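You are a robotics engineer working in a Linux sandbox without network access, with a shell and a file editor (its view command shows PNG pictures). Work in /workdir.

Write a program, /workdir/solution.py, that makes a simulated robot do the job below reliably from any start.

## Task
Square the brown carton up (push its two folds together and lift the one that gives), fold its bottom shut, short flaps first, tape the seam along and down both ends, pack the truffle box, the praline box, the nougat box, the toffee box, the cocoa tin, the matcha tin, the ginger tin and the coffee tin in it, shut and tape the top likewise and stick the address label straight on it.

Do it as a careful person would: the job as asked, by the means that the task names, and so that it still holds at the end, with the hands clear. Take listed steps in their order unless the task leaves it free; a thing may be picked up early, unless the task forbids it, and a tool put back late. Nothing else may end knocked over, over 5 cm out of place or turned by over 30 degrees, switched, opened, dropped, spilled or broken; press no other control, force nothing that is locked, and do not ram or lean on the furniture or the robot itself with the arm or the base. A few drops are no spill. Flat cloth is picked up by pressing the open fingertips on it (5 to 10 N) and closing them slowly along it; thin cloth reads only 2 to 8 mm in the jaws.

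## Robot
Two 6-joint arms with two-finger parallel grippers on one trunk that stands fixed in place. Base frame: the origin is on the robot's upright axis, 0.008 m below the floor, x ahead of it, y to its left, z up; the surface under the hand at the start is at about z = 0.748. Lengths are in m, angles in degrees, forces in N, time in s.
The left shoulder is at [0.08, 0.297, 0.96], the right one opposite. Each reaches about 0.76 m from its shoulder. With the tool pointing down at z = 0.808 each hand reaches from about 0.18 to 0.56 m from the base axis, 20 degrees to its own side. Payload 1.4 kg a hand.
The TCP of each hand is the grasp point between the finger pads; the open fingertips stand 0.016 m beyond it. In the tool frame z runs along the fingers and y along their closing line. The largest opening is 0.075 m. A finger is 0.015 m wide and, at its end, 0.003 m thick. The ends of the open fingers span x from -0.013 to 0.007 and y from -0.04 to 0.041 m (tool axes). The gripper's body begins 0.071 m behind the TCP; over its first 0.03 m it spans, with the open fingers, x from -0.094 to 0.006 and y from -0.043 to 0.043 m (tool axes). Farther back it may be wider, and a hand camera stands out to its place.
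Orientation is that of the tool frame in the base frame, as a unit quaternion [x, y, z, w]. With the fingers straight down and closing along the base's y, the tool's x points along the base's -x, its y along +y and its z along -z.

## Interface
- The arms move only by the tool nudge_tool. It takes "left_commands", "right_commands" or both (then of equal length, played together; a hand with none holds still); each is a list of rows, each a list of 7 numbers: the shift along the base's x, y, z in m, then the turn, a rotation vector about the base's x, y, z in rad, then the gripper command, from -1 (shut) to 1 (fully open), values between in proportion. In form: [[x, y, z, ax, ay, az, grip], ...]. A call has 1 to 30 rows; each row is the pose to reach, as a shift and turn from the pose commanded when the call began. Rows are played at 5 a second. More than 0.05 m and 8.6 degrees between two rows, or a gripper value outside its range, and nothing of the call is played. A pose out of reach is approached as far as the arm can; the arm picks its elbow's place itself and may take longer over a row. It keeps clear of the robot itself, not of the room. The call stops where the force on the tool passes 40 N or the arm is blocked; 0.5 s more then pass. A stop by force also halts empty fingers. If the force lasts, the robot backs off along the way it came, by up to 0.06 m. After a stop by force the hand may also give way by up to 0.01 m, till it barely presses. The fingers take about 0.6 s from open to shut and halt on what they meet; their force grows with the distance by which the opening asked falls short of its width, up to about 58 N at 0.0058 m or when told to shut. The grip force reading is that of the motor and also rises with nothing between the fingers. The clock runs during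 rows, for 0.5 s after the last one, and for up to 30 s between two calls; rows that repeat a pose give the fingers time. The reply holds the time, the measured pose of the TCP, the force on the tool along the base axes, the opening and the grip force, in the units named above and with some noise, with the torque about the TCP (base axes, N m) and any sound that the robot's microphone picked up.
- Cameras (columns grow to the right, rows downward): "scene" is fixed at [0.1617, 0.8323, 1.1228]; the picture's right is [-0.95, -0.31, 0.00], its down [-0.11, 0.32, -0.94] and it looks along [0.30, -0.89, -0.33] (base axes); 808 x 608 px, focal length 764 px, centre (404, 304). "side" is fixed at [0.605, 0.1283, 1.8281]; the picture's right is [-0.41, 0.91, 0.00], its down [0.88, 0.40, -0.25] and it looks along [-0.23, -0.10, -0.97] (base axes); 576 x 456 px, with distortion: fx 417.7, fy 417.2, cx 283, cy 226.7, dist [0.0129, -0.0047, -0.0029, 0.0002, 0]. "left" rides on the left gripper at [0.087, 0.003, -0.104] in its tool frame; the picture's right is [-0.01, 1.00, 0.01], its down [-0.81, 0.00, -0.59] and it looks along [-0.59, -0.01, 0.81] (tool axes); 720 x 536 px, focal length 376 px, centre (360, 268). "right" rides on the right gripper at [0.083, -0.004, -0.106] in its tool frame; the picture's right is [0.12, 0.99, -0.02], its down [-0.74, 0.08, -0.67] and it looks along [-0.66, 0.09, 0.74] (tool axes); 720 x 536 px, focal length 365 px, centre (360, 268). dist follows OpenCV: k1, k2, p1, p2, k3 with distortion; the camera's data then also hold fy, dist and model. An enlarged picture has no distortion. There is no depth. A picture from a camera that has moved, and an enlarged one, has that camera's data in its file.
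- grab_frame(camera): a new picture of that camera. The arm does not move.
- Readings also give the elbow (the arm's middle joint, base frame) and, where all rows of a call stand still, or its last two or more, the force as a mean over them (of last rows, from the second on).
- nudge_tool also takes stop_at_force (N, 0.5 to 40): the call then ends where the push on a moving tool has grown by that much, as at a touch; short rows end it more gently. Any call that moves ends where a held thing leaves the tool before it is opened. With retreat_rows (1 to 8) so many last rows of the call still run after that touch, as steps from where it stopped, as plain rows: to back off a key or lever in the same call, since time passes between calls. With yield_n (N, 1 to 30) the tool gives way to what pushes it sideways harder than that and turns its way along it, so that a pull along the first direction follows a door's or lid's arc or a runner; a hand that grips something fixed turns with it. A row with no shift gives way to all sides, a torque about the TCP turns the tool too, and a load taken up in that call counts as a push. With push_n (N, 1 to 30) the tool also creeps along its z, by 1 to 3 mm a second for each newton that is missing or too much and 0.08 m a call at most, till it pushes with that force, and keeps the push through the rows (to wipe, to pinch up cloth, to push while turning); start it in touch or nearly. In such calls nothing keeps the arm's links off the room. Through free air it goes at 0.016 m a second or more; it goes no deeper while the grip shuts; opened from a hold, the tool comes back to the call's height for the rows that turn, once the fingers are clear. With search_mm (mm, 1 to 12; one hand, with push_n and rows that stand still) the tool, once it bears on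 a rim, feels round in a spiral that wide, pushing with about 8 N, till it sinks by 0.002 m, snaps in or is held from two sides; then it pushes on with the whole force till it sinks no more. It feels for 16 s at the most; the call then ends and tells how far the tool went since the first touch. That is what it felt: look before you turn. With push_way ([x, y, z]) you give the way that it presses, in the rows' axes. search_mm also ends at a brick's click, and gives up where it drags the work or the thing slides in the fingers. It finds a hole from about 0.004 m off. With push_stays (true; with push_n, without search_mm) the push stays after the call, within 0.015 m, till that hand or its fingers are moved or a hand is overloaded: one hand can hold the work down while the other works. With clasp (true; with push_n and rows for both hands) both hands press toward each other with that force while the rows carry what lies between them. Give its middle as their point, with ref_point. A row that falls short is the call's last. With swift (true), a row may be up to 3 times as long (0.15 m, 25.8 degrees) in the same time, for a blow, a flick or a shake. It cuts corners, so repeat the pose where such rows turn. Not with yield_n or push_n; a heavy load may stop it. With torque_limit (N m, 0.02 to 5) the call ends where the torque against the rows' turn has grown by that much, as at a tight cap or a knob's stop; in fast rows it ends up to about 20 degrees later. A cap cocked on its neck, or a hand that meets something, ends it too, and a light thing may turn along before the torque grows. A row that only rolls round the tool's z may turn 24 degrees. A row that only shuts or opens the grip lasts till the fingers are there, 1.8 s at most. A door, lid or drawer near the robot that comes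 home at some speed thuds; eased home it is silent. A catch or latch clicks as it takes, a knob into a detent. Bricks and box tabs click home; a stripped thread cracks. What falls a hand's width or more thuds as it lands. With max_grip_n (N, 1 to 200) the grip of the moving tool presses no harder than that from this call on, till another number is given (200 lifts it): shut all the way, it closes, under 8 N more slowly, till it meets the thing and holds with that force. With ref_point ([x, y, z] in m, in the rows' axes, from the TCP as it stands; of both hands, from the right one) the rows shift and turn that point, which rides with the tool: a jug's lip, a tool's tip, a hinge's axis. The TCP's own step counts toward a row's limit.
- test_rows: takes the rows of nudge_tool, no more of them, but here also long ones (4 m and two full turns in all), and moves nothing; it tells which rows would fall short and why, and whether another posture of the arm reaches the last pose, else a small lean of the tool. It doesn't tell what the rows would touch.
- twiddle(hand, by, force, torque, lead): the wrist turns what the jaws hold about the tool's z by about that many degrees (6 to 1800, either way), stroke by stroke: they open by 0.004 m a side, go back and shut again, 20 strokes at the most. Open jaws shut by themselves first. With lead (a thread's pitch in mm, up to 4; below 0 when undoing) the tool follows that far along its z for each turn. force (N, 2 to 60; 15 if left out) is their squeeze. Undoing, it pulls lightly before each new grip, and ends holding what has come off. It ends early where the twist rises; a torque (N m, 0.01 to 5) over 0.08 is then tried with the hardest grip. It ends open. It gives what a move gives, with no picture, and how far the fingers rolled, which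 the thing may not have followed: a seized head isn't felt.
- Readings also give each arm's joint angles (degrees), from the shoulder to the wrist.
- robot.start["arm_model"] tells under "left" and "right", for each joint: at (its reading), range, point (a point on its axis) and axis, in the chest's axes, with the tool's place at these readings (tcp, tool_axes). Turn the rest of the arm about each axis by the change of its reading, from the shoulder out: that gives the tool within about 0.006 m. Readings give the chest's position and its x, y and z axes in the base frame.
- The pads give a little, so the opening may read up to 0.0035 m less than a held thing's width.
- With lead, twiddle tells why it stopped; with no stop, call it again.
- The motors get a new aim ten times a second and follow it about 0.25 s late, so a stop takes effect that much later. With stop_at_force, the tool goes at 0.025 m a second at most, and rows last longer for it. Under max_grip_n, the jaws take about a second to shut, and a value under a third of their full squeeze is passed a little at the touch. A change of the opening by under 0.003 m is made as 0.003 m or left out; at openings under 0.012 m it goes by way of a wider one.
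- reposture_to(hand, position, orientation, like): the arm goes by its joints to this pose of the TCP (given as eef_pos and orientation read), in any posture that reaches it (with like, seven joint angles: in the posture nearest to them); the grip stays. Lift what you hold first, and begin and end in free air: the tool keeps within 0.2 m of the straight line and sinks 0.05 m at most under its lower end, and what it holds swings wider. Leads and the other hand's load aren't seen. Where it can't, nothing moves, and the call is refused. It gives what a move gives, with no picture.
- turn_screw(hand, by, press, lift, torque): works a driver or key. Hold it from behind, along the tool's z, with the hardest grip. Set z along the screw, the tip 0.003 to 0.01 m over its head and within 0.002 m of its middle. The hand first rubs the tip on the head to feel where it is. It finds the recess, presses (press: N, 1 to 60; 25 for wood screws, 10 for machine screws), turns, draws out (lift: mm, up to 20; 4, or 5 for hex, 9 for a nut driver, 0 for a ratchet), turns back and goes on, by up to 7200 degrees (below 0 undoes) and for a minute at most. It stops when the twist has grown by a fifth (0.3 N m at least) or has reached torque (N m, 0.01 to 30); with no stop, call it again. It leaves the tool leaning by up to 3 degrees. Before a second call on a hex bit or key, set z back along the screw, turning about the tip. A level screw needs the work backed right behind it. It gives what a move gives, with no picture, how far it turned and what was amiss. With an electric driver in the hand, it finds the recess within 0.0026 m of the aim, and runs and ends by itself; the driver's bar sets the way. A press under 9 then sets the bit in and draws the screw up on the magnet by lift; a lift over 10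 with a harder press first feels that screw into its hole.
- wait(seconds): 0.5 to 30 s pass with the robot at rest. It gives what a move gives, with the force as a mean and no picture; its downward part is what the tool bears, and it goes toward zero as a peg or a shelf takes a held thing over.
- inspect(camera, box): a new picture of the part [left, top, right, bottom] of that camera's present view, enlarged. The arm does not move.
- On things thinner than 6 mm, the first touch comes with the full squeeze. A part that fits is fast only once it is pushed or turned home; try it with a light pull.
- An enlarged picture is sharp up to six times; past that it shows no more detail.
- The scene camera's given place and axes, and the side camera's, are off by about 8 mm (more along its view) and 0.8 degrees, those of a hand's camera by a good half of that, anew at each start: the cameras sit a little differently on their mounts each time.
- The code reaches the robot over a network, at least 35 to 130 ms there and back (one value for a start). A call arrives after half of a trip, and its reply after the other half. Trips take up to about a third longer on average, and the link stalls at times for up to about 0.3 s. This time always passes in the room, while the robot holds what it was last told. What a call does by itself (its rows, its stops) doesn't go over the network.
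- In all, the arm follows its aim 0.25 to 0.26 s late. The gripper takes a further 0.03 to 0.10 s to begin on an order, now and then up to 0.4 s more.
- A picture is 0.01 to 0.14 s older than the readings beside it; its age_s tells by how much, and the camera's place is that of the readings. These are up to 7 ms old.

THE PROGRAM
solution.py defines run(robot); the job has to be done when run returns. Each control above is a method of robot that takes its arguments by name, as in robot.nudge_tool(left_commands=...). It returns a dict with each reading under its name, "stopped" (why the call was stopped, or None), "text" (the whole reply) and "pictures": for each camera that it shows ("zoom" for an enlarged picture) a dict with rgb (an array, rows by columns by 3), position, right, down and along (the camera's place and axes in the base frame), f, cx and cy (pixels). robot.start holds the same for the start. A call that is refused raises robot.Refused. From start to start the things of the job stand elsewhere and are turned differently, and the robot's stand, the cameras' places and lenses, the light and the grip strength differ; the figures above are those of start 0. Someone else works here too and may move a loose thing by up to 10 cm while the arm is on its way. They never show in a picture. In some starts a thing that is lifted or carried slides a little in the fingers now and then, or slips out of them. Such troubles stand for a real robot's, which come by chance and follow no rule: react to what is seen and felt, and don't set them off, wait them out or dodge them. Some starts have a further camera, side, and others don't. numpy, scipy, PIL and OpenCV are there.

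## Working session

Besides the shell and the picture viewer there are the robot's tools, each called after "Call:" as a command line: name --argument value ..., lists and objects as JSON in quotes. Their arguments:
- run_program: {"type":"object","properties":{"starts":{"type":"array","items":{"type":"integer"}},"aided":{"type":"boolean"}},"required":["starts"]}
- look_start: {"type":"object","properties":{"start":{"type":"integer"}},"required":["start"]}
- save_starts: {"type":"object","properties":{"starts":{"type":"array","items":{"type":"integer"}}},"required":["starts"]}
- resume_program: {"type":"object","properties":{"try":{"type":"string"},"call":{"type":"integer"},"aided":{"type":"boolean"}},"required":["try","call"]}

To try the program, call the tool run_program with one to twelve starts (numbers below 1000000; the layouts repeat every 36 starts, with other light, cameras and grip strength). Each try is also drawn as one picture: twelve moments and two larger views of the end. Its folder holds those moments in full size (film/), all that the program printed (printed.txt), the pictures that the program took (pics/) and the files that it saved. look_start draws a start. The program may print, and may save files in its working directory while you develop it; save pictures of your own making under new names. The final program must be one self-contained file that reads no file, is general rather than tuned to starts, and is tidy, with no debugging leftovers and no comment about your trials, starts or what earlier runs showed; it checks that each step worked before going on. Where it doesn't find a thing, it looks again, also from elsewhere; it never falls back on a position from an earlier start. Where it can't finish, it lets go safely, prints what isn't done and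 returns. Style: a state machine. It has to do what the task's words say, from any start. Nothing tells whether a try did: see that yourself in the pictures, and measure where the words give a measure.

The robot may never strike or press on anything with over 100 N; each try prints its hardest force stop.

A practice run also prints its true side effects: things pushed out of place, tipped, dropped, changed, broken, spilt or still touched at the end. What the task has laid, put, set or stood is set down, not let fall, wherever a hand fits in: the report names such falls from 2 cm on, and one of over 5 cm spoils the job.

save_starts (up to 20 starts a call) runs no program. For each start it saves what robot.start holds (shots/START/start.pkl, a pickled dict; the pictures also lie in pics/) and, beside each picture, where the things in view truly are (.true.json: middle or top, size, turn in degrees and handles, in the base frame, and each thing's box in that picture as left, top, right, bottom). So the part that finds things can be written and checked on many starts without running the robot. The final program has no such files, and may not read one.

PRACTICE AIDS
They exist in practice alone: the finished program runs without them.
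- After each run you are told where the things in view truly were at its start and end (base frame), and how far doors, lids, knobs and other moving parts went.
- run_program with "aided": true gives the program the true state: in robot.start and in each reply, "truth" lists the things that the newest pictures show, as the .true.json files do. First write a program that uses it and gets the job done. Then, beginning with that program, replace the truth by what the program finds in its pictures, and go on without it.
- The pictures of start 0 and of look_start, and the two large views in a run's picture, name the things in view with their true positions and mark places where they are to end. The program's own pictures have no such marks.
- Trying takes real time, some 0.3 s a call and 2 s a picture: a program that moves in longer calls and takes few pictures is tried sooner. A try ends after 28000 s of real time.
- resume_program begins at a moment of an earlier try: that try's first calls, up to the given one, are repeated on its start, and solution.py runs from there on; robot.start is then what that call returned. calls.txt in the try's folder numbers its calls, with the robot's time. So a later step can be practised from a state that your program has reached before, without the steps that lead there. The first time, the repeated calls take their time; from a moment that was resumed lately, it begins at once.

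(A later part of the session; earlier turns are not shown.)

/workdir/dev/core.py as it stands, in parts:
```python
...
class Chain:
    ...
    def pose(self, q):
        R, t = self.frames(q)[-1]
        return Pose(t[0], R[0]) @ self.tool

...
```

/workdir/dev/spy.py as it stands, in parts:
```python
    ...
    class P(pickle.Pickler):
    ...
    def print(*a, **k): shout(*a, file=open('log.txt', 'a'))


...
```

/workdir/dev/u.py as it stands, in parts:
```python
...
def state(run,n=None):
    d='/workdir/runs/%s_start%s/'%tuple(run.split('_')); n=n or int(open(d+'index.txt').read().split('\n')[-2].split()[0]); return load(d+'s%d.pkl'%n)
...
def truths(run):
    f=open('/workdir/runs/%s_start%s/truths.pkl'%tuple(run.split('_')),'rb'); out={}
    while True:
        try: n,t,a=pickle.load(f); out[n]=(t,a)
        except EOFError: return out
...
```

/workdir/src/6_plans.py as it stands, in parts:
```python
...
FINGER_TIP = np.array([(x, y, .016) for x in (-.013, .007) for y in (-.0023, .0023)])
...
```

```bash
cd /workdir && cat src/6_plans.py
```

```text
# ---------------------------------------------------------------- choosing how a hand does a step

def attitudes(step, steepest=90):
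    """Tool axes that point down or lean up to so far, with every roll."""
    return np.array([rot(heading(toward), lean) @ DOWN @ rot(Z, roll) for lean in range(0, steepest + 1, step)
                     for toward in np.linspace(0, 360, max(1, round(360 / step * sin(lean))), endpoint=False)
                     for roll in range(0, 360, step)])


DOWN, NOWHERE = frame(-Z, -X), np.zeros((0, 4))
ATTITUDES = attitudes(15)
PAD = vec(-.003, 0, .006)
FINGER_TIP = np.array([(x, y, .016) for x in (-.013, .007) for y in (-.0023, .0023)])


def touch(point, R, way, force=0):
    """The shut fingertips bear on a point, with the corner or edge that is foremost along a way."""
    ahead = FINGER_TIP @ (way @ R)
    at = FINGER_TIP[ahead > ahead.max() - 1e-4].mean(0)
    return Aim(tip_at(point, R, at), way * force, None, at)


def ease(gap):
    """1 for a gap that is ample, 0 for one that is too tight."""
    return np.minimum(gap / .015 + .3, 1)


class Step:
    """One hand's way through a step. Its merit is 1 at best, and 0 or less where it can't be done."""

    def __init__(self, merit=-1., arm=None, aims=(), hand=None):
        self.merit, self.arm, self.aims, self.hand = merit, arm, aims, hand

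    @cached_property
    def balls(self):
        return self.arm.balls(np.array([self.arm.solve(aim.pose)[0] for aim in self.aims]), self.hand)

    @property
    def swept(self):
        """Centres and radii of all the room that the arm needs on the way."""
        centres, radii = self.balls
        return centres.reshape(1, -1, 3), np.tile(radii, len(centres))


class Plan:
    """All the ways (a cost and aims each) in which a hand could do a step, in a frame that is placed later."""

    def __init__(self, ways, opening=0, near=(), load=None):
        costs, self.ways = zip(*ways)
        self.P, self.R = (np.array([[getattr(aim.pose, part) for aim in way] for way in self.ways]) for part in 'pR')
        self.hand, self.near = hand_balls(opening), near
        room = np.ones(len(costs))
        for block in near:
            centres = self.P[:, :, None] + self.hand[:, :3] @ self.R.swapaxes(2, 3)
            room = np.minimum(room, ease((block.distance(centres) - self.hand[:, 3])[..., 8:].min((1, 2))))
        self.kept = np.flatnonzero(room > 0)
        self.P, self.R, self.room, self.worth = (k[self.kept] for k in (self.P, self.R, room, np.exp(-np.array(costs))))
        self.hand = self.hand if load is None else np.vstack([self.hand, load])

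    def best(self, arm, frames, blocks, other=None, least=0.):
        """The best way for an arm, with the plan's frame in one place or in one for each aim."""
        frames = frames if isinstance(frames, list) else [frames] * self.P.shape[1]
        p, R = np.array([f.p for f in frames]), np.array([f.R for f in frames])
        Q, margin = arm.chain.solve_all(((R @ self.P[..., None])[..., 0] + p).reshape(-1, 3), (R @ self.R).reshape(-1, 3, 3))
        Q, bound = Q.reshape(-1, len(frames), 6), np.minimum(margin.reshape(-1, len(frames)).min(1) / 16, self.room)
        order, space, chosen = np.argsort(-bound * self.worth), Space(arm.chain, self.hand, blocks, other), None
        for start in range(0, len(order), 12):
            some = order[start:start + 12]
            if bound[some[0]] * self.worth[some[0]] <= least:
                break
            gaps = space.gaps(Q[some].reshape(-1, 6)).reshape(len(some), -1).min(1)
            centres, radii = arm.chain.balls(Q[some].reshape(-1, 6), NOWHERE)
            centres = (centres.reshape(len(some), len(frames), -1, 3) - p[:, None]) @ R
            for block in self.near:
                gaps = np.minimum(gaps, (block.distance(centres) - radii).min((1, 2)))
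            merits = np.minimum(bound[some], ease(gaps)) * self.worth[some]
            if merits.max() > least:
                least, chosen = float(merits.max()), self.ways[self.kept[some[merits.argmax()]]]
        return Step(least, arm, [aim.within(f) for aim, f in zip(chosen, frames)], self.hand) if chosen else Step()


def finest(steps):
    return max(steps, key=lambda step: step.merit)


def pick_best(choices, merit, enough=1.):
    """Of (worth, choice) pairs, the choice for which worth times merit(choice, least) is most, or None."""
    best, chosen = 0, None
    for worth, choice in sorted(choices, key=lambda pair: -pair[0]):
        if worth * enough <= best * 1.05:
            break
        value = worth * min(merit(choice, best / worth), enough)
        if value > best:
            best, chosen = value, choice
    return chosen


# ---------------------------------------------------------------- the ways of each step

OPENING = ((9, 18), (18, 15), (30, 9), (45, 6), (60, 4), (75, 3), (90, 2.5))
BENDING = (90, 100, 110, 120, 130, 138)


@cache
def squaring_plan(side, off, start):
    """The frame lies on the table under the left fold, x toward the right one.

    The aims: over the table, beside the fold, at it, through the corner angles of OPENING, then those of BENDING.
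    The left fingertips bear on the lower board of their fold, the right fingers' flank on the upper board of theirs.
    """
    angles = [start] + [max(a, start) for a, _ in OPENING]

    def way(turn, tilt):
        def tip(x, z, lean, force, down=0):
            return touch(vec(x, off, z), rot(X, tilt) @ rot(Y, -side * lean) @ frame(-Z, turn * Y), -Z).exerting((side * force, 0, -down))

        forces = np.interp(angles, *zip(*OPENING))
        if side > 0:
            opening = [tip(-BOARD * sin(a), .001, np.interp(a, (30, 75), (24, 34)), force, force / 6) for a, force in zip(angles, forces)]
            bending = [tip(-.007, .05, 40, 0)] + [tip(-.006, .05, 58, a / 35) for a in BENDING]
        else:
            opening = [tip(LONG + .001 + SHORT * cos(a) + BOARD * sin(a), max(SHORT * sin(a) - .004 - a / 9000, .003), 7, force)
                       for a, force in zip(angles, forces)]
            bending = [tip(LONG + (.007 - .05 * cos(a)) / sin(a) + .14 * cos(a), .14 * sin(a), 24, a / 35) for a in (90, *BENDING)]
        beside = opening[0].exerting() + -X * side * .016
        return [beside + Z * .02, beside, *opening, *bending]

    return Plan((abs(tilt) / 25, way(turn, tilt)) for turn in (1, -1) for tilt in range(-30, 31, 10))


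@cache
def sliding_plan(side, across, corner, lying, closed, *folds):
    """The frame lies on the table under the carton's middle.

    The shut fingertips bear on one end of a lying carton, from the table. The open jaws come astride a corner of a standing one.
    """
    carton = Carton(Pose(), corner, closed, dict(zip(ENDS + SIDES, folds))).placed(vec(0, 0, 0), 0, lying)
    if lying:
        opening, inward, point = 0, X * side, vec(-side * (LONG / 2 + BOARD) - cos(corner) * SHORT / 2, 0, .001)
        force = inward * 7 - Z * (2.5 if side > 0 else .5)
    else:
        opening, inward, point = .04, unit(vec(side, -across, 0)), vec(-side * (LONG / 2 + BOARD), across * (SHORT / 2 + BOARD), 0)
        force, point = unit(point) * (-10 if closed else -6), point + Z * (carton.depth - .03)

    def way(turn, tilt, lean):
        beside = np.cross(Z, inward)
        R = rot(inward, tilt) @ rot(beside, -lean) @ frame(-Z, turn * (beside if lying else inward))
        aim = touch(point + inward * opening / 2 * cos(tilt), R, -Z if lying else inward)
        near = aim.exerting(force * Z)
        return [aim + (Z * .023 - inward * (.025 + opening / 4)), near + inward * -.015, near + inward * .004] + [aim.exerting(force)] * 5

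    tilts = range(-30, 31, 10) if lying else range(-50, 51, 10)
    return Plan(((abs(tilt) / (40 if lying else 160) + lean / 200, way(turn, tilt, lean))
                 for turn, tilt, lean in product((1, -1), tilts, range(25, 66, 10))), opening, carton.blocks())


@cache
def pinch_plan(side, corner, leads):
    """In the carton's frame: the jaws come over a flap's free edge, then hold it, bent outward by each of the leads."""
    carton = Carton(corner=corner)
    hinge, half = carton.hinge(side)

    def way(turn, slant, off, share):
        poses = [hinge @ Pose((BOARD / 2, off, .057), rot(Y, lead * share) @ rot(X, slant) @ frame(-Z, turn * Y)) for lead in leads]
        return [Aim(pose) for pose in [poses[0].back(.05 / cos(slant) ** .5), *poses]]

    ways = ((abs(slant) / 400 + abs(off) * 3 + abs(share - 1) / 5, way(turn, slant, off, share)) for turn, slant, off, share in product(
        (1, -1), range(-60, 61, 12), np.linspace(-.4, .4, 5) * half, (.5, 1, 1.4) if any(leads) else (1,)))
    return Plan(ways, .04, carton.blocks([side]) + [Block(hinge @ Pose((BOARD / 2, 0, .03)), (0, half, .03))])


@cache
def edge_plan(side, start=0):
    """In the carton's frame: the fingertips lie across a flap's free edge and press it down along its arc."""
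    carton = Carton(folds=dict.fromkeys(ENDS, 95 * (side in SIDES)) | {'front': 45 * (side == 'back')})
    hinge, half = carton.hinge(side)
    force, lowest = (9, -.045) if side in ENDS else (13, .003)
    arc = [(rot(Y, -a) @ vec(BOARD * min(.5 + a / 60, 1), 0, FLAP) + X * .008 * (a / 52) ** 2, np.interp(a, (25, 52), (force, 4)))
           for a in [start] + [a for a in (6, 13, 22, 32, 42, 52) if a > start + 4]]
    points = [(arc[0][0] + Z * .014, 0), *arc, *((vec(-.056, 0, z), 4) for z in np.linspace(.03, lowest, 5 if side in ENDS else 3))]
    ways = ((abs(lean) / 300 + abs(off) * 2 + abs(skew) / 120,
             [Aim(tip_at(p + vec(.005 * (turn < 0), off, 0), rot(Z, skew) @ rot(X, lean) @ frame(-Z, turn * X)), -Z * f).within(hinge)
              for p, f in points])
            for turn, lean, skew, off in product((1, -1)[:1 + (side in SIDES)], range(-40, 41, 10), range(-30, 31, 15), np.linspace(-.5, .5, 5) * half))
    return Plan(ways, 0, carton.blocks([side]))


@cache
def keeping_plan(end, side):
    """In the carton's frame: the fingertips come between the long flaps and keep a short one down while one of those closes."""
    carton = Carton(folds=dict.fromkeys(ENDS, 90))
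    sweep = [Block(carton.flap(side, fold) @ Pose(Z * FLAP / 2), (BOARD, LONG / 2, FLAP / 2)) for fold in (20, 40)]
    sign, ways = vec(1 if end == 'right' else -1, 1 if side == 'front' else -1, 1), []
    for R, x, y in product(ATTITUDES, (.047, .065, .08), (0, .025, .045)):
        aim = touch(sign * (x, y, -.004), R, -Z, 1)
        ways.append((.3 * (1 + R[2, 2]), [aim.exerting() + (Z * .03 - R[:, 2] * (.02, 0, .02)), aim]))
    return Plan(ways, 0, carton.blocks(ENDS) + sweep)


@cache
def squeeze_plan(side):
    """In the carton's frame: the open jaws come down astride an end wall and its bent flap, and close on both."""
    carton = Carton(folds=dict.fromkeys(ENDS, 70))
    points = ((-.012, .05, 0), (-.012, 0, 3), (-.012, -.03, 3), (-.003, -.03, 0))

    def way(turn, lean, tilt, off):
        R = rot(X, lean) @ rot(Y, tilt) @ frame(-Z, turn * Y)
        return [Aim(tip_at(vec(x, off, z), R), -Z * f).within(carton.hinge(side)[0]) for x, z, f in points]

    return Plan(((abs(k[1]) / 200 + abs(k[2]) / 70 + abs(k[3]) * 2, way(*k)) for k in product(
        (1, -1), range(-40, 41, 10), (-10, 0, 10), (-.04, -.02, 0, .02, .04))), Arm.FULL, carton.blocks([side]))


@cache
def shutting_plan():
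    """In the carton's frame: the open hand comes down astride the seam's left end and holds both long flaps shut."""
    def way(lean):
        R = rot(Y, lean) @ DOWN
        return [touch(vec(-.08, 0, BOARD + z), R, -Z).exerting(-Z * force, opening) for z, force, opening in (
            (.075, 0, .075), (.04, 2, .075), (.02, 6, .075), (.01, 8, .06), (0, 10, .05), (0, 14, .05))]

    return Plan(((abs(lean + 10) / 200, way(lean)) for lean in range(-50, 31, 10)), Arm.FULL, Carton(folds=SHUT).blocks(SIDES))


SHUT = dict.fromkeys(ENDS + SIDES, 90)
STEADY = ((-.04, .06), (0, .06), (.04, .06))


@cache
def dab_plan(*points):
    """In the carton's frame: the shut fingertips come down on one of these points of its top."""
    return Plan(((.7 * (1 + R[2, 2]) + abs(R[2, 0]) * .2, [touch(vec(*p, BOARD), R, -Z)]) for p in points for R in attitudes(15, 60)),
                0, Carton(folds=SHUT).blocks())


def gun_grip(reverse):
    """The tool on the gun's handle; reversed, its camera is on the side of the roll."""
    return Pose((-.045 if reverse else -.065, -.0175, .026), frame(sin(20) * X - cos(20) * Z, X if reverse else -X))


@cache
def gun_plan(reverse):
    return Plan([(0, [Aim(gun_grip(reverse) + Z * .06), Aim(gun_grip(reverse))])], .045)


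@cache
def nudging_plan(far):
    """In the gun's frame: the fingertips come down behind the roll and push it ahead."""
    return Plan((1 + R[2, 2] + abs(R[0, 0]) / 4, [touch(vec(x, .016, z), R, X) for x, z in ((-.035, .08), (-.035, .03), (far - .018, .03))])
                for R in attitudes(15, 30) if R[0, 2] > .1 and abs(R[0, 0]) < .5)


def rolling(grip, x, z, pitch, force=(0, 0, 0)):
    """In the carton's frame: the gun's roller on the line of the seam, the gun pitched about it."""
    R = rot(Y, pitch + 90) @ rot(X, 90)
    return Aim(tip_at(vec(x, 0, z), R, Gun.ROLLER) @ grip, force, None, grip.inv() @ Gun.ROLLER)


AT_WALL, ON_TOP, TAB = LONG / 2 + BOARD + Gun.ROLLER_RADIUS, BOARD + Gun.ROLLER_RADIUS, .058
TAPING = ((AT_WALL + .03, -.053, 10), (AT_WALL, -.053, 10), (AT_WALL, .01, 10), (.06, ON_TOP, 0), (0, ON_TOP, -10),
          (-.05, ON_TOP, -25), (-.1, ON_TOP, -52), (-AT_WALL, .005, -55), (-AT_WALL, -.06, -55), (-AT_WALL - .03, -.06, -34))


@cache
def taping_plan(first=0):
    grip = gun_grip(True)
    return Plan([(0, [rolling(grip, *k) for k in TAPING[first:]])], .02, load=Gun('').balls(grip.inv()))


PIVOT = vec(0, -.0575, -.0225)


@cache
def pivot_plan(side):
    """The frame lies amid the two fingertips that hold the carton by its end walls."""
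    wall = -X * side * (LONG / 2 + BOARD)
    ways = ((.4 - min(abs(R[0, 0]), .3) - .1 * R[0, 2] * side, [touch(wall, R, X * side)] * 7) for R in ATTITUDES if R[0, 2] * side > .3)
    return Plan(ways, 0, [Block(Pose(), (LONG / 2 + BOARD, .2, .2))])


OFF_MIDDLE = .005


def good_grip(tilt, short=0.):
    """The tool on a good, tilted about the jaws' closing line."""
    return tip_at(vec(-short, 0, Good.HEIGHT - np.interp(tilt, (20, 30), (.007, .011))), rot(Y, -tilt) @ DOWN, PAD)


@cache
def dragging_plan():
    """The frame lies amid a good's top, x away from the arm: the shut fingers hook over its far rim and draw it nearer."""
    return Plan((tilt / 25 + abs(roll) / 150, [touch(vec(x, 0, z), rot(Y, -tilt) @ DOWN @ rot(Z, roll), -Z, force)
                                               for x, z, force in ((.028, .02, 0), (.032, -.003, 4), (-.005, -.003, 4))])
                for tilt, roll in product(range(45, 70, 3), range(-90, 91, 15)))


@cache
def picking_plan(square, tilt, short=0., askew=False):
    """In a good's frame: from above to the grip. A box is taken by its faces, unless that may be askew."""
    grip = good_grip(tilt, short)
    yaws = range(0, 360, 90 if square and not askew else 10)
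    return Plan(((square * abs(wrap(yaw, 90)) / 25, [Aim(pose).within(flat((0, 0, 0), yaw)) for pose in (grip.back(.02) + Z * .035, grip)])
                 for yaw in yaws), .066)


@cache
def righting_plan():
    """In a lying good's frame: the jaws take it aslant, from the side of its lid, so that they can stand it up."""
    grips = [Good.ON_SIDE @ good_grip(tilt, .006) @ tip_at(PAD, rot(Z, roll), PAD) for tilt, roll in ((50, 0), (40, 180))]
    return Plan(((0, [Aim(grip.back(.02) + Z * .04), Aim(grip)]) for grip in grips), .066)


@cache
def packing_plan(tilt, x, y, z, square):
    """In the carton's frame: a good goes down between the flaps in five aims, swung clear of its neighbour, then to its place.

    Then the hand rises off it. By a box it comes down again on the side of the carton's middle, and pushes it to the wall.
    """
    def way(yaw, cant, entry):
        def aim(across, high, lean, swing=0):
            return Aim(tip_at(vec(x + .1 * sin(swing), across, z + high) + grip @ TIP, rot(Y, -swing) @ rot(X, lean) @ grip.R))

        grip, out = flat((0, 0, 0), yaw) @ good_grip(tilt, OFF_MIDDLE), np.sign(y)
        first, last = vec(y / 2 + entry / 1200, FLAP + .02 - z, entry), vec(y, 0, cant + 200 * y * square)
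        push = [aim(out * far, high, cant + 200 * out * far) for far, high in ((-.018, .034), (-.018, .004), (.036, .004)) if square]
        down = [aim(*(last + (first - last) * share), 5 * (x > 0)) for share in (1, .75, .5, .25, .11)]
        return [*down, aim(*last), aim(y, .034, last[2]), *push]

    yaws = (0, 180) if square else (-20, -10, 0, 10, 20, 160, 170, 180, 190, 200)
    return Plan(((abs(cant) / 30 + abs(entry) / 200 + abs(wrap(yaw, 180)) / 100, way(yaw, cant, entry)) for yaw, cant, entry in product(
        yaws, (-4, 0, 4) if square else (-8, -4, 0, 4, 8), range(-30, 31, 10))), .056, Carton(closed=True).blocks())


def label_grip(skew, turn, dip=0):
    """The tool on the label's free end, in the label's frame. The jaws come askew, and bend that end squarely up."""
    return Pose((-.038, 0, 0), rot(Y, dip)) @ tip_at(-X * .008 * abs(sin(skew)), frame(heading(skew), turn * heading(skew + 90)))


@cache
def label_plan(skew, turn, laying):
    """In the label's frame. To take it, the jaws come before its free end, onto it, up with it as they close, and off.

    To lay it, its far end touches first and the jaws come down on an arc about that. The last three aims draw them away.
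    """
    def way(dip):
        arc = [.085 * vec(1 - cos(a), 0, sin(a)) for a in np.linspace(dip + 10, dip / 3, 5)]
        shifts = (arc[0] + Z * .015, *arc, *(arc[-1] + vec(*k) for k in ((-.012, 0, 0), (-.025, 0, .01), (-.025, 0, .04)))) if laying else (
            -X * .035, X * 0, .021 * vec(1 - cos(dip), 0, sin(dip)), Z * .03, vec(-.01, 0, .05), vec(-.04, 0, .08))
        return [Aim(label_grip(skew, turn, dip) + shift) for shift in shifts]

    return Plan(((dip / 120, way(dip)) for dip in range(12, 73 if laying else 61, 4)), .012 if laying else .03)
```

```bash
cd /workdir && for r in runs/10[0-2]_start*; do grep -A2 "cut_tape " $r/trace.txt | grep -v "^--" | grep "roll_tape.cut_tape\|back_off" | sed -e 's/.* l(/l(/' | cut -c1-110 | paste - - | sed -e "s|^|${r##*/} |" -e 's/ c[0-9]* f[0-9/]*//g'; done
```

```text
101_start38 l(468,-56,179) e(-4,2,-6) F(-1,1,17) w0 | T(461,-130,131) y-41 t90?	l(471,-59,212) e(-0,-1,-2) F(-3,1,0) w0 | T(461,-130,131) y-41 t90?
101_start38 l(471,-53,179) e(-4,3,-5) F(2,-0,18) w0 | T(462,-129,131) y-41 t90?	l(475,-55,210) e(-0,0,-5) F(-3,2,-2) w0 | T(462,-130,131) y-41 t90?
101_start38 l(523,-50,99) e(-7,4,-9) F(1,0,18) w0 | T(516,-125,52) y-44 t90?	l(528,-52,131) e(-1,2,-7) F(-0,-0,-1) w0 | T(516,-125,52) y-44 t90?
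102_start36 l(439,-45,175) e(-5,5,-9) F(-2,1,17) w0 | T(431,-123,131) y-43 t90	l(444,-50,213) e(-0,0,-1) F(0,1,-1) w0 | T(431,-123,131) y-43 t90
102_start37 l(471,-66,177) e(-4,5,-8) F(-2,-0,16) w0 | T(457,-142,132) y-47 t90	l(474,-70,212) e(-1,1,-2) F(-1,0,-2) w0 | T(457,-142,132) y-47 t90
102_start37 l(497,-42,97) e(-6,7,-11) F(-1,-0,16) w0 | T(482,-119,53) y-49 t90?	l(500,-47,137) e(-3,3,-1) F(-0,-0,-2) w0 | T(482,-119,53) y-49 t90?
102_start39 l(452,-56,176) e(-4,5,-8) F(-2,1,17) w0 | T(440,-133,132) y-45 t90?	l(457,-61,217) e(0,0,2) F(-4,2,-2) w0 | T(440,-133,132) y-45 t90?
102_start39 l(514,-52,97) e(-6,4,-11) F(-2,2,17) w0 | T(500,-127,53) y-47 t90?	l(518,-53,130) e(-2,2,-8) F(-1,-0,-1) w0 | T(500,-127,53) y-47 t90?
102_start40 l(471,-65,178) e(-2,1,-6) F(1,0,19) w0 | T(459,-137,132) y-43 t90?	l(470,-65,203) e(-2,1,-12) F(-4,2,-3) w0 | T(459,-134,141) y-43 t94?
102_start41 l(456,-60,176) e(-4,3,-9) F(0,-1,18) w0 | T(449,-133,131) y-40 t90?	l(462,-63,212) e(1,0,-2) F(-5,2,-2) w0 | T(449,-133,131) y-40 t90?
102_start42 l(489,-88,175) e(-3,3,-10) F(-2,2,16) w0 | T(450,-138,131) y-41 t90?	l(491,-93,214) e(-0,-1,-0) F(-3,2,-1) w0 | T(450,-138,131) y-41 t90?
102_start45 l(434,-89,173) e(-4,4,-11) F(-0,1,17) w0 | T(434,-170,131) y-38 t90	l(438,-94,210) e(1,-1,-4) F(-2,1,-2) w0 | T(434,-170,131) y-38 t90
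102_start45 l(489,-50,92) e(-6,5,-16) F(-0,-0,17) w0 | T(478,-129,52) y-48 t90?	l(493,-53,130) e(-2,2,-8) F(0,0,-2) w0 | T(478,-129,52) y-48 t90?
102_start47 l(453,-83,175) e(-3,4,-10) F(-3,0,16) w0 | T(443,-162,131) y-42 t90	l(455,-87,213) e(-1,0,-2) F(-3,2,-2) w0 | T(443,-162,131) y-42 t90
102_start50 l(453,-63,177) e(-4,5,-7) F(-1,-1,18) w0 | T(445,-143,132) y-41 t90	l(457,-69,216) e(0,-1,2) F(6,-4,3) w0 | T(445,-143,132) y-41 t90
102_start50 l(496,-48,95) e(-7,5,-13) F(-0,1,18) w0 | T(488,-125,53) y-45 t90?	l(501,-53,132) e(-2,0,-6) F(6,-3,-2) w0 | T(488,-125,53) y-45 t90?
102_start51 l(491,-63,172) e(-3,4,-12) F(-1,1,16) w0 | T(477,-140,131) y-44 t90	l(494,-67,206) e(0,-0,-9) F(-1,0,-0) w0 | T(477,-140,131) y-44 t90
102_start51 l(500,-40,94) e(-5,7,-14) F(-1,1,16) w0 | T(486,-121,52) y-48 t90?	l(504,-46,133) e(-1,1,-5) F(-1,-0,-2) w0 | T(486,-121,52) y-48 t90?
```

View /workdir/runs/102_start40/film/07_632s.png

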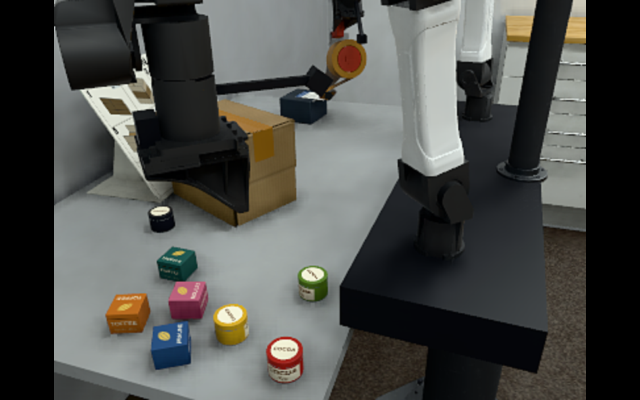

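```bash
cd /workdir && sed -n 1,60p dev/u.py | cut -c1-220; cat src/2_rig.py
```

```text
import os; os.environ['OPENBLAS_NUM_THREADS']='1'
import glob, pickle, time, json, sys
from PIL import Image
for f in sorted(glob.glob('/workdir/src/[0-9]*.py')): exec(compile(open(f).read(), f, 'exec'))
np.set_printoptions(precision=3, suppress=True, linewidth=170)
SURVEYED=[1,2,4,7,9,10,11,13,14,15,16,17]
def start_of(n): return pickle.load(open(f'/workdir/shots/{n}/start.pkl','rb'))
def arms_of(n):
    s=start_of(n); return [Arm(h,s['arm_model'][h],s) for h in ('left','right')]
def survey_views(n, arms, names=None, run='059'):
    d=f'/workdir/runs/{run}_start{n}/'; out=[]
    for c in pickle.load(open(d+'log.pkl','rb')):
        if c['cam']=='side' or not c['name'] or (names and c['name'] not in names): continue
        for a,r in zip(arms,c['arms']): a.read_pose,a.read_q,a.width=Pose(r['p'],r['R']),r['q'],r['w']
        v=View(dict(c,rgb=np.array(Image.open(d+c['name']+'.png').convert('RGB'))),arms,{a.name:a for a in arms}.get(c['cam'])); v.name=c['name']; out.append(v)
    return out
def truth_of(n): return pickle.load(open(f'/workdir/runs/059_start{n}/truth.pkl','rb'))
def grid(ims, cols, path='/tmp/g.png'):
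    h=max(i.shape[0] for i in ims); w=max(i.shape[1] for i in ims)
    ims=[np.pad(i,((0,h-i.shape[0]),(0,w-i.shape[1]),(0,0))) for i in ims]; ims+=[ims[0]*0]*(-len(ims)%cols)
    cv2.imwrite(path,np.vstack([np.hstack(ims[i:i+cols]) for i in range(0,len(ims),cols)]))
def drawn(found, w=400, crop=False):
    m,off,pl=found; v=m.view; im=v.rgb[:,:,::-1]; o=np.zeros(2)
    if crop:
        c=(m.pixels.max(0)+m.pixels.min(0))/2; r=max((m.pixels.max(0)-m.pixels.min(0))*(.5,.67))+15; o=c-(r,r*.75)
        im=cv2.getRectSubPix(np.ascontiguousarray(im),(int(2*r),int(1.5*r)),tuple(map(float,c))); o=c-(np.array(im.shape[1::-1])-1)/2
    s=w/im.shape[1]; im=cv2.resize(im,None,fx=s,fy=s,interpolation=cv2.INTER_AREA if s<1 else cv2.INTER_CUBIC)
    for p,f,t in zip((m.pixels-o+.5)*s-.5,off,pl):
        cv2.circle(im,tuple(np.round(p*8).astype(int).tolist()),9,(0,255,0) if t>.4 and abs(f)<1.5 else (0,0,255) if t>.4 else (255,0,0),-1,cv2.LINE_AA,3)
    cv2.putText(im,getattr(v,'name',''),(3,14),0,.5,(0,255,255),1); return im
def show(fits, cols=3, w=500, crop=False):
    grid([drawn(f,w,crop) for fit in (fits if isinstance(fits,list) else [fits]) for f in fit.found],cols)
def calibrated(n):
    x=pickle.load(open('/workdir/dev/cal.pkl','rb'))[n]; arms=arms_of(n)
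    arms[0].calibrate(x[4:19]); arms[1].calibrate(x[19:34]); V=survey_views(n,arms)
    for v in V:
        if not v.arm: v.pose=v.given@twist(x[34:])
    T=truth_of(n); t=T['brown carton']; G=flat(x[:3],x[3])@flat(vec(*t['centre'])-Z*BOARD/2,t['yaw']).inv()
    return arms,V,x,{k:flat(G@t['centre'],t['yaw']) for k,t in T.items() if 'yaw' in t and 'centre' in t}
exec(compile(open('/workdir/dev/spy.py').read(),'/workdir/dev/spy.py','exec'))
def state(run,n=None):
    d='/workdir/runs/%s_start%s/'%tuple(run.split('_')); n=n or int(open(d+'index.txt').read().split('\n')[-2].split()[0]); return load(d+'s%d.pkl'%n)
def view(run,name):
    d,T=load('/workdir/runs/%s_start%s/v/%s.pkl'%(*run.split('_'),name)); v=View.__new__(View); v.__dict__.update(d); v.rgb=cv2.imdecode(d['rgb'],1); v.truth=T; return v
def why(arm,pose,blocks,opening=.045,hand=None):
    q,m=arm.solve(pose); S=Space(arm.chain,hand_balls(opening) if hand is None else hand,blocks); c,r=arm.chain.balls(q,S.hand); r=r+S.slack
    g=sorted(((b.distance(c[0,3:])-r[3:]).min(),i,int((b.distance(c[0,3:])-r[3:]).argmin())+3-len(arm.chain.link)) for i,b in enumerate(S.blocks))[:2]
    return 'm%.0f q%s '%(m,np.degrees(q).round().astype(int))+' '.join('gap%.0f blk%s ball%d'%(a*1e3,mm(S.blocks[i].pose.p),k) for a,i,k in g)
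def unfolded(v,c,px=2000):
    """picture of left wall, top and right wall laid flat"""
    s,y=np.meshgrid(np.arange(-.225,.225,1/px),np.arange(.085,-.085,-1/px)); h=LONG/2+BOARD
    P=c.pose@np.column_stack([np.clip(s,-h,h).ravel(),y.ravel(),(BOARD-np.maximum(np.abs(s)-h,0)).ravel()])
    uv=v.project(P)[0] if isinstance(v.project(P),tuple) else v.project(P)
    im=cv2.remap(v.rgb[:,:,::-1],uv[:,:2].reshape(*s.shape,2).astype(np.float32),None,cv2.INTER_LINEAR)
    for k in (-h-.05,-h,h,h+.05): cv2.line(im,(int((k+.225)*px),0),(int((k+.225)*px),25),(255,255,0),1); cv2.line(im,(int((k+.225)*px),im.shape[0]),(int((k+.225)*px),im.shape[0]-25),(255,255,0),1)
    return im
def truths(run):
    f=open('/workdir/runs/%s_start%s/truths.pkl'%tuple(run.split('_')),'rb'); out={}
    while True:
        try: n,t,a=pickle.load(f); out[n]=(t,a)


# ---------------------------------------------------------------- moving the arms

class Trouble(Exception):
    """A step did not work."""


class Aim:
    """A way point: tool pose, the force to exert at a tool point there, and the jaws' opening (None: as before)."""

    def __init__(self, pose, force=(0, 0, 0), opening=None, at=TIP):
        self.pose, self.force, self.opening, self.at = pose, np.array(force, float), opening, at

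    def __add__(self, shift):
        return Aim(self.pose + shift, self.force, self.opening, self.at)

    def exerting(self, force=(0, 0, 0), opening=None):
        return Aim(self.pose, force, opening, self.at)

    def within(self, frame):
        return Aim(frame @ self.pose, frame.R @ self.force, self.opening, self.at)

    def toward(self, other, s):
        pose = self.pose.toward(other.pose, s)
        start, end = self.pose @ other.at, other.pose @ other.at
        return Aim(tip_at(start + (end - start) * s, pose.R, other.at), self.force + (other.force - self.force) * s,
                   other.opening, other.at)


class Arm:
    FULL = .075
    MOST = np.radians([5, 5, 5, 14, 14, 8])

    def __init__(self, name, model, reading):
        self.name, self.model, self.chest = name, model, Pose(reading['chest position'])
        self.chain = self.nominal = Chain(model, self.chest)
        self.side, self.errors = np.sign(self.chain.base[1]), np.zeros(15)
        self.held, self.grip, self.busy, self.adrift = None, None, False, False
        self.read(reading)
        self.opening = self.width
        self.restart()

    def calibrate(self, errors):
        """Take these errors into account: six joint offsets, the base's shift, the camera's shift and turn."""
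        q = self.solve(self.aim.pose)[0] + errors[:6] - self.errors[:6]
        self.errors, self.chain = errors, Chain(self.model, self.chest + errors[6:9])
        self.aim = Aim(self.chain.pose(q), self.aim.force, None, self.aim.at)

    def camera(self, read_q, mount, errors=None):
        """Where the hand's camera truly is at these joint readings."""
        errors = self.errors if errors is None else errors
        return self.nominal.pose(read_q + errors[:6]) @ mount @ twist(errors[9:]) + errors[6:9]

    def read(self, reading):
        key = self.name + '_'
        self.read_pose = Pose(reading[key + 'eef_pos'], Rotation.from_quat(reading[key + 'orientation']).as_matrix())
        self.read_q = self.nominal.solve(self.read_pose)[0]
        self.force = np.array(reading.get(key + 'mean force', reading[key + 'ft_force']))
        self.width, self.squeeze = reading[key + 'gripper_width'], reading[key + 'gripper_force']

    def restart(self):
        """After a stop the arm is told to stay where it is."""
        self.command, self.aim = self.read_pose, Aim(self.pose)
        self.relax()

    def relax(self):
        self.bias, self.shift = np.zeros(6), np.zeros(3)

    @property
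    def q(self):
        return self.read_q + self.errors[:6]

    @property
    def pose(self):
        return self.chain.pose(self.q)

    def solve(self, pose):
        return self.chain.solve(pose)

    def reach(self, pose):
        return self.solve(pose)[1]

    def hand(self, opening=None):
        balls = hand_balls(self.width if opening is None else opening)
        return np.vstack([balls, self.held.balls(self.grip.inv())]) if self.held else balls

    def balls(self, Q=None, hand=None):
        """The room that the other arm has to leave to this one."""
        centres, radii = self.chain.balls(self.q if Q is None else Q, self.hand() if hand is None else hand)
        return centres, radii + .02 * (np.arange(len(radii)) < len(self.chain.link) + len(hand_balls(0)))

    def row(self, aim):
        """The command that brings the soft arm, with its offsets, to an aim."""
        q = self.solve(aim.pose + self.shift)[0]
        forces = [(aim.force, aim.pose @ aim.at)]
        if self.held:
            forces.append((Z * self.held.WEIGHT, aim.pose @ self.grip.inv() @ self.held.BALANCE))
        strain = self.chain.strain(q, forces)
        return self.nominal.pose(np.clip(q + strain + self.bias - self.errors[:6], *(self.chain.limits + (.02, -.02)).T))

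    def lag(self):
        """How far the tool's working point is from its aim."""
        return self.aim.pose @ self.aim.at - self.pose @ self.aim.at

    def correct(self):
        """Add to the joints' commands what they fell short by."""
        change = self.solve(self.aim.pose)[0] - self.q
        self.bias = (self.bias + change) / max(np.abs((self.bias + change) / self.MOST).max(), 1)

    def urge(self, shift):
        """Shift the commands from now on, without changing the aims."""
        self.shift = (self.shift + shift) / max(norm(self.shift + shift) / .04, 1)


class Rig:
    """Both arms and the cameras."""

    def __init__(self, robot, model):
        self.robot, self.heard = robot, []
        self.left, self.right = self.arms = [Arm(name, model[name], robot.start) for name in ('left', 'right')]

    def other(self, arm):
        return self.right if arm is self.left else self.left

    def call(self, name, **arguments):
        try:
            reply = getattr(self.robot, name)(**arguments)
        except self.robot.Refused as refusal:
            raise Trouble(f'{name} was refused: {refusal}')
        self.heard += [line[7:] for line in reply['text'].split('\n') if line.startswith('heard: ')]
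        if 'left_eef_pos' in reply:
            for arm in self.arms:
                arm.read(reply)
        return reply

    def play(self, rows, **options):
        """Play rows of aims, equally many for each arm. Returns why it stopped early, or None."""
        lists = {}
        for arm, aims in rows.items():
            lists[arm], opening, least = [], arm.opening, min(arm.reach(arm.pose), 0) - 1
            for aim in aims:
                if arm.reach(aim.pose) < least:
                    raise Trouble(f'the {arm.name} hand does not reach {np.round(aim.pose.p, 3)}')
                opening = opening if aim.opening is None else aim.opening
                lists[arm].append((arm.row(aim), opening, aim))
        steps = [{arm: (arm.command, arm.opening, arm.aim) for arm in lists}]
        for row in zip(*lists.values()):
            last, row = steps[-1], dict(zip(lists, row))
            n = max(int(max(norm(row[a][0].p - last[a][0].p) / .048, angle(row[a][0].R, last[a][0].R) / 8.3)) for a in row)
            steps += [{a: (last[a][0].toward(row[a][0], (i + 1) / (n + 1)), *row[a][1:]) for a in row} for i in range(n + 1)]
        return self.send(steps[1:], options)

    def send(self, steps, options):
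        """Send rows of (command, opening, aim). Card that springs away from open jaws stops a call, but is no reason to end."""
        while steps:
            part, arms = steps[:30], list(steps[0])
            for arm in arms:
                self.anchor(arm)
            commands = {arm.name + '_commands': [
                [*map(float, step[arm][0].p - arm.command.p), *map(float, rotvec(step[arm][0].R @ arm.command.R.T)),
                 float(np.clip(2 * step[arm][1] / Arm.FULL - 1, -1, 1))] for step in part] for arm in arms}
            reply = self.call('nudge_tool', **commands, **options)
            stopped = reply['stopped'] or ('out of reach' if 'out of reach' in reply['text'] else None)
            loss = re.search(r'row (\d+) \((left|right) hand\): the held thing left', stopped or '')
            part = part[:max(int(loss[1]), 1)] if loss else part
            for arm in arms:
                (arm.command, arm.opening, arm.aim), arm.adrift = part[-1][arm], arm.adrift or bool(stopped)
            if stopped and not (loss and getattr(self, loss[2]).opening > .005):
                for arm in arms:
                    arm.restart()
                return stopped
            steps = steps[len(part):]
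        return None

    def anchor(self, arm):
        """After a stop, tell the arm its pose outright, so that the next rows start from a known one."""
        if arm.adrift:
            pose = arm.row(arm.aim)
            with suppress(Trouble):
                reply = self.call('reposture_to', hand=arm.name, position=pose.p.tolist(),
                                  orientation=Rotation.from_matrix(pose.R).as_quat().tolist())
                arm.command, arm.adrift = (arm.read_pose, True) if reply['stopped'] else (pose, False)

    def go(self, ways, speed=.1, spin=30, hold=0, **options):
        """Move along straight lines through way points (poses or aims), the arms in step."""
        ways = {arm: [w if isinstance(w, Aim) else Aim(w) for w in (way if isinstance(way, list) else [way])]
                for arm, way in ways.items()}
        rows, last = {arm: [] for arm in ways}, {arm: arm.aim for arm in ways}
        for i in range(max(map(len, ways.values()))):
            aims = {arm: way[min(i, len(way) - 1)] for arm, way in ways.items()}
            seconds = max(max(norm(a.pose @ a.at - last[arm].pose @ a.at) / speed, angle(a.pose.R, last[arm].pose.R) / spin,
                              norm(a.force - last[arm].force) / 15) for arm, a in aims.items())
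            n = max(1, math.ceil(seconds * 5 - .2))
            for arm, aim in aims.items():
                rows[arm] += [last[arm].toward(aim, (j + 1) / n) for j in range(n)]
            last = aims
        return self.play({arm: row + row[-1:] * hold for arm, row in rows.items()}, **options)

    def jaws(self, arm, opening, hold=2, **options):
        aim = arm.aim
        return self.play({arm: [Aim(aim.pose, aim.force, opening, aim.at)] * (1 + hold)}, **options)

    def settle(self, *arms, tolerance=.0015, tries=4):
        """Make up for friction and load until the tools are where they are aimed."""
        for attempt in range(tries):
            late = [arm for arm in arms if norm(arm.lag()) > tolerance + attempt * .0008]
            if not late:
                return
            for arm in late:
                arm.correct()
            self.play({arm: [arm.aim] * 2 for arm in late})

    def back_off(self, shifts, speed=.08):
        """Take the force off and shift the hands, toward their bases as far as their reach needs."""
        ways = {}
        for arm, shift in shifts.items():
            inward = unit((arm.chain.base - arm.aim.pose.p) * (1, 1, 0))
            aims = [arm.aim.exerting() + (shift + inward * d) for d in (0, .01, -.01, .02, -.02, .035, .05)]
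            ways[arm] = [arm.aim.exerting(), max(aims, key=lambda aim: min(arm.reach(aim.pose), 2))]
        return self.go(ways, speed)

    def space(self, arm, blocks, opening=None, other=True):
        return Space(arm.chain, arm.hand(opening), blocks, self.other(arm).balls() if other else None)

    def travel(self, goals, blocks, opening=None, margin=.02, shunned=()):
        """Bring the hands to poses by a free way: together where that is clear, else one after the other."""
        ends, openings = {}, opening if isinstance(opening, dict) else dict.fromkeys(goals, opening)
        for arm, pose in goals.items():
            ends[arm], reach = arm.solve(pose)
            if reach < 0:
                raise Trouble(f'the {arm.name} hand does not reach {np.round(pose.p, 3)}')
        rows = None
        if len(goals) == 2:
            spaces = {arm: self.space(arm, blocks, openings.get(arm), False) for arm in goals}
            ways = {arm: spaces[arm].route(arm.q, q, margin, shunned) for arm, q in ends.items()}
            if all(ways.values()):
                rows = {arm: joint_rows(spaces[arm], way) for arm, way in ways.items()}
                n = max(map(len, rows.values()))
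                rows = {arm: np.array(r + r[-1:] * (n - len(r))) for arm, r in rows.items()}
                gaps = gap_between(*(arm.balls(r) for arm, r in rows.items()))
                if gaps.min() < min(.03, gaps[0] - .002, gaps[-1] - .002):
                    rows = None
        if rows:
            return self.follow(rows, openings)
        waiting = list(goals)
        while waiting:
            for arm in waiting:
                space = self.space(arm, blocks, openings.get(arm))
                apart = gap_between(arm.balls(ends[arm]), space.other)[0] > (0 if waiting[1:] else -.035)
                way = space.route(arm.q, ends[arm], margin, shunned) if apart else None
                if way:
                    break
            else:
                raise Trouble(f'no free way for the {arm.name} hand')
            self.follow({arm: joint_rows(space, way)}, openings)
            waiting.remove(arm)

    def follow(self, rows, openings):
        for arm in rows:
            arm.relax()
        pause = 2 * any(openings.get(arm) is not None and openings[arm] < arm.width - .015 for arm in rows)
        stopped = self.play({arm: [Aim(arm.chain.pose(q), opening=openings.get(arm)) for q in [r[0]] * pause + list(r)] for arm, r in rows.items()})
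        ends = {arm: arm.chain.pose(r[-1]) for arm, r in rows.items()}
        if stopped and (stopped != 'out of reach' or any(norm(arm.pose.p - end.p) > .015 for arm, end in ends.items())):
            raise Trouble(f'an arm was stopped on its way: {stopped}')
        for arm, end in ends.items():
            arm.aim = Aim(end)


def joint_rows(space, way):
    """Rows along joint way points, slow at the ends, at corners and where there is little room."""
    parts = [np.linspace(a, b, int(np.abs(b - a).max() / .03) + 2)[1:] for a, b in zip(way, way[1:])]
    Q = np.vstack([way[0], *parts])
    poses, pace = [space.chain.pose(q) for q in Q], np.interp(space.gaps(Q), (.01, .03), (.35, 1))
    lengths = [max(norm(u.p - v.p) / .04, angle(u.R, v.R) / 8, np.abs(a - b).max() / .15) + 1e-6 for u, v, a, b in zip(poses, poses[1:], Q, Q[1:])]
    pace[np.cumsum([0, *map(len, parts)])] = .3
    far = np.cumsum([0, *lengths])
    pace = (pace + .4 * np.abs(far - far[:, None])).min(1)
    times = np.cumsum([0, *(lengths / pace[1:])])
    return list(np.transpose([np.interp(np.linspace(0, times[-1], int(times[-1]) + 2)[1:], times, joint) for joint in Q.T]))
```

```bash
cd /workdir && dev/q <<'E'
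import re
for r in sorted(glob.glob('/workdir/runs/10[12]_start*')):
    run=r.split('/')[-1].replace('start','')
    T=truths(run); job=state(run)
    for l in open(r+'/trace.txt'):
        if 'roll_tape.dab' in l:
            n=int(l.split()[0][1:]); q=T[n][1][0][0]; P=job.left.chain.pose(q)
            tips=(P@FINGER_TIP)[:,2]
            print(run,n,'down in tool',(P.R.T@-Z).round(2),((tips-tips.min())*1e3).round(1))
E
```

```text
Traceback (most recent call last):
  File "/tmp/last_q.py", line 2, in <module>
    for r in sorted(glob.glob('/workdir/runs/10[12]_start*')):
                    ^^^^
NameError: name 'glob' is not defined. Did you forget to import 'glob'?
```

```bash
cd /workdir && cat dev/q; dev/q <<'E'
from u import *
for r in sorted(glob.glob('/workdir/runs/10[12]_start*')):
    run=r.split('/')[-1].replace('start','')
    T=truths(run); job=state(run)
    for l in open(r+'/trace.txt'):
        if 'roll_tape.dab' in l:
            n=int(l.split()[0][1:]); q=T[n][1][0][0]; P=job.left.chain.pose(q)
            tips=(P@FINGER_TIP)[:,2]
            print(run,n,'down in tool',(P.R.T@-Z).round(2),((tips-tips.min())*1e3).round(1))
E
```

```text
#!/bin/bash
cd /workdir/dev; cat > /tmp/last_q.py; PYTHONPATH=/workdir/dev:$PYTHONPATH python3 /tmp/last_q.pyTraceback (most recent call last):
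  File "/tmp/last_q.py", line 4, in <module>
    T=truths(run); job=state(run)
  File "/workdir/dev/u.py", line 58, in truths
    f=open('/workdir/runs/%s_start%s/truths.pkl'%tuple(run.split('_')),'rb'); out={}
FileNotFoundError: [Errno 2] No such file or directory: '/workdir/runs/101_start38/truths.pkl'
```

```bash
cd /workdir && dev/q <<'E'
from u import *
for r in sorted(glob.glob('/workdir/runs/102_start*')):
    run=r.split('/')[-1].replace('start','')
    try: T=truths(run); job=state(run)
    except Exception as e: print(run,e); continue
    for l in open(r+'/trace.txt'):
        if 'roll_tape.dab' in l:
            n=int(l.split()[0][1:]); q=T[n][1][0][0]; P=job.left.chain.pose(q)
            tips=(P@FINGER_TIP)[:,2]
            print(run,n,'down in tool',(P.R.T@-Z).round(2),((tips-tips.min())*1e3).round(1))
E
```

```text
102_36 354 down in tool [0.59 0.61 0.53] [14.5 11.7  2.8  0. ]
102_37 284 down in tool [0.59 0.61 0.52] [14.7 11.9  2.8  0. ]
102_37 818 down in tool [0.58 0.62 0.54] [14.4 11.5  2.8  0. ]
102_39 310 down in tool [0.59 0.61 0.54] [14.5 11.7  2.8  0. ]
102_39 805 down in tool [0.57 0.62 0.53] [14.3 11.4  2.9  0. ]
102_40 356 down in tool [0.39 0.77 0.51] [11.3  7.8  3.5  0. ]
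102_41 299 down in tool [0.41 0.56 0.72] [10.7  8.2  2.6  0. ]
102_42 279 down in tool [0.4  0.56 0.73] [10.7  8.1  2.6  0. ]
102_45 298 down in tool [0.4  0.55 0.73] [10.6  8.1  2.5  0. ]
102_45 870 down in tool [0.57 0.62 0.54] [14.3 11.4  2.9  0. ]
102_47 262 down in tool [0.4  0.55 0.73] [10.6  8.1  2.5  0. ]
102_50 328 down in tool [0.4  0.55 0.73] [10.5  8.   2.5  0. ]
102_50 891 down in tool [0.58 0.62 0.53] [14.5 11.7  2.8  0. ]
102_51 305 down in tool [0.58 0.62 0.53] [14.4 11.6  2.8  0. ]
102_51 990 down in tool [0.58 0.61 0.54] [14.4 11.6  2.8  0. ]
```

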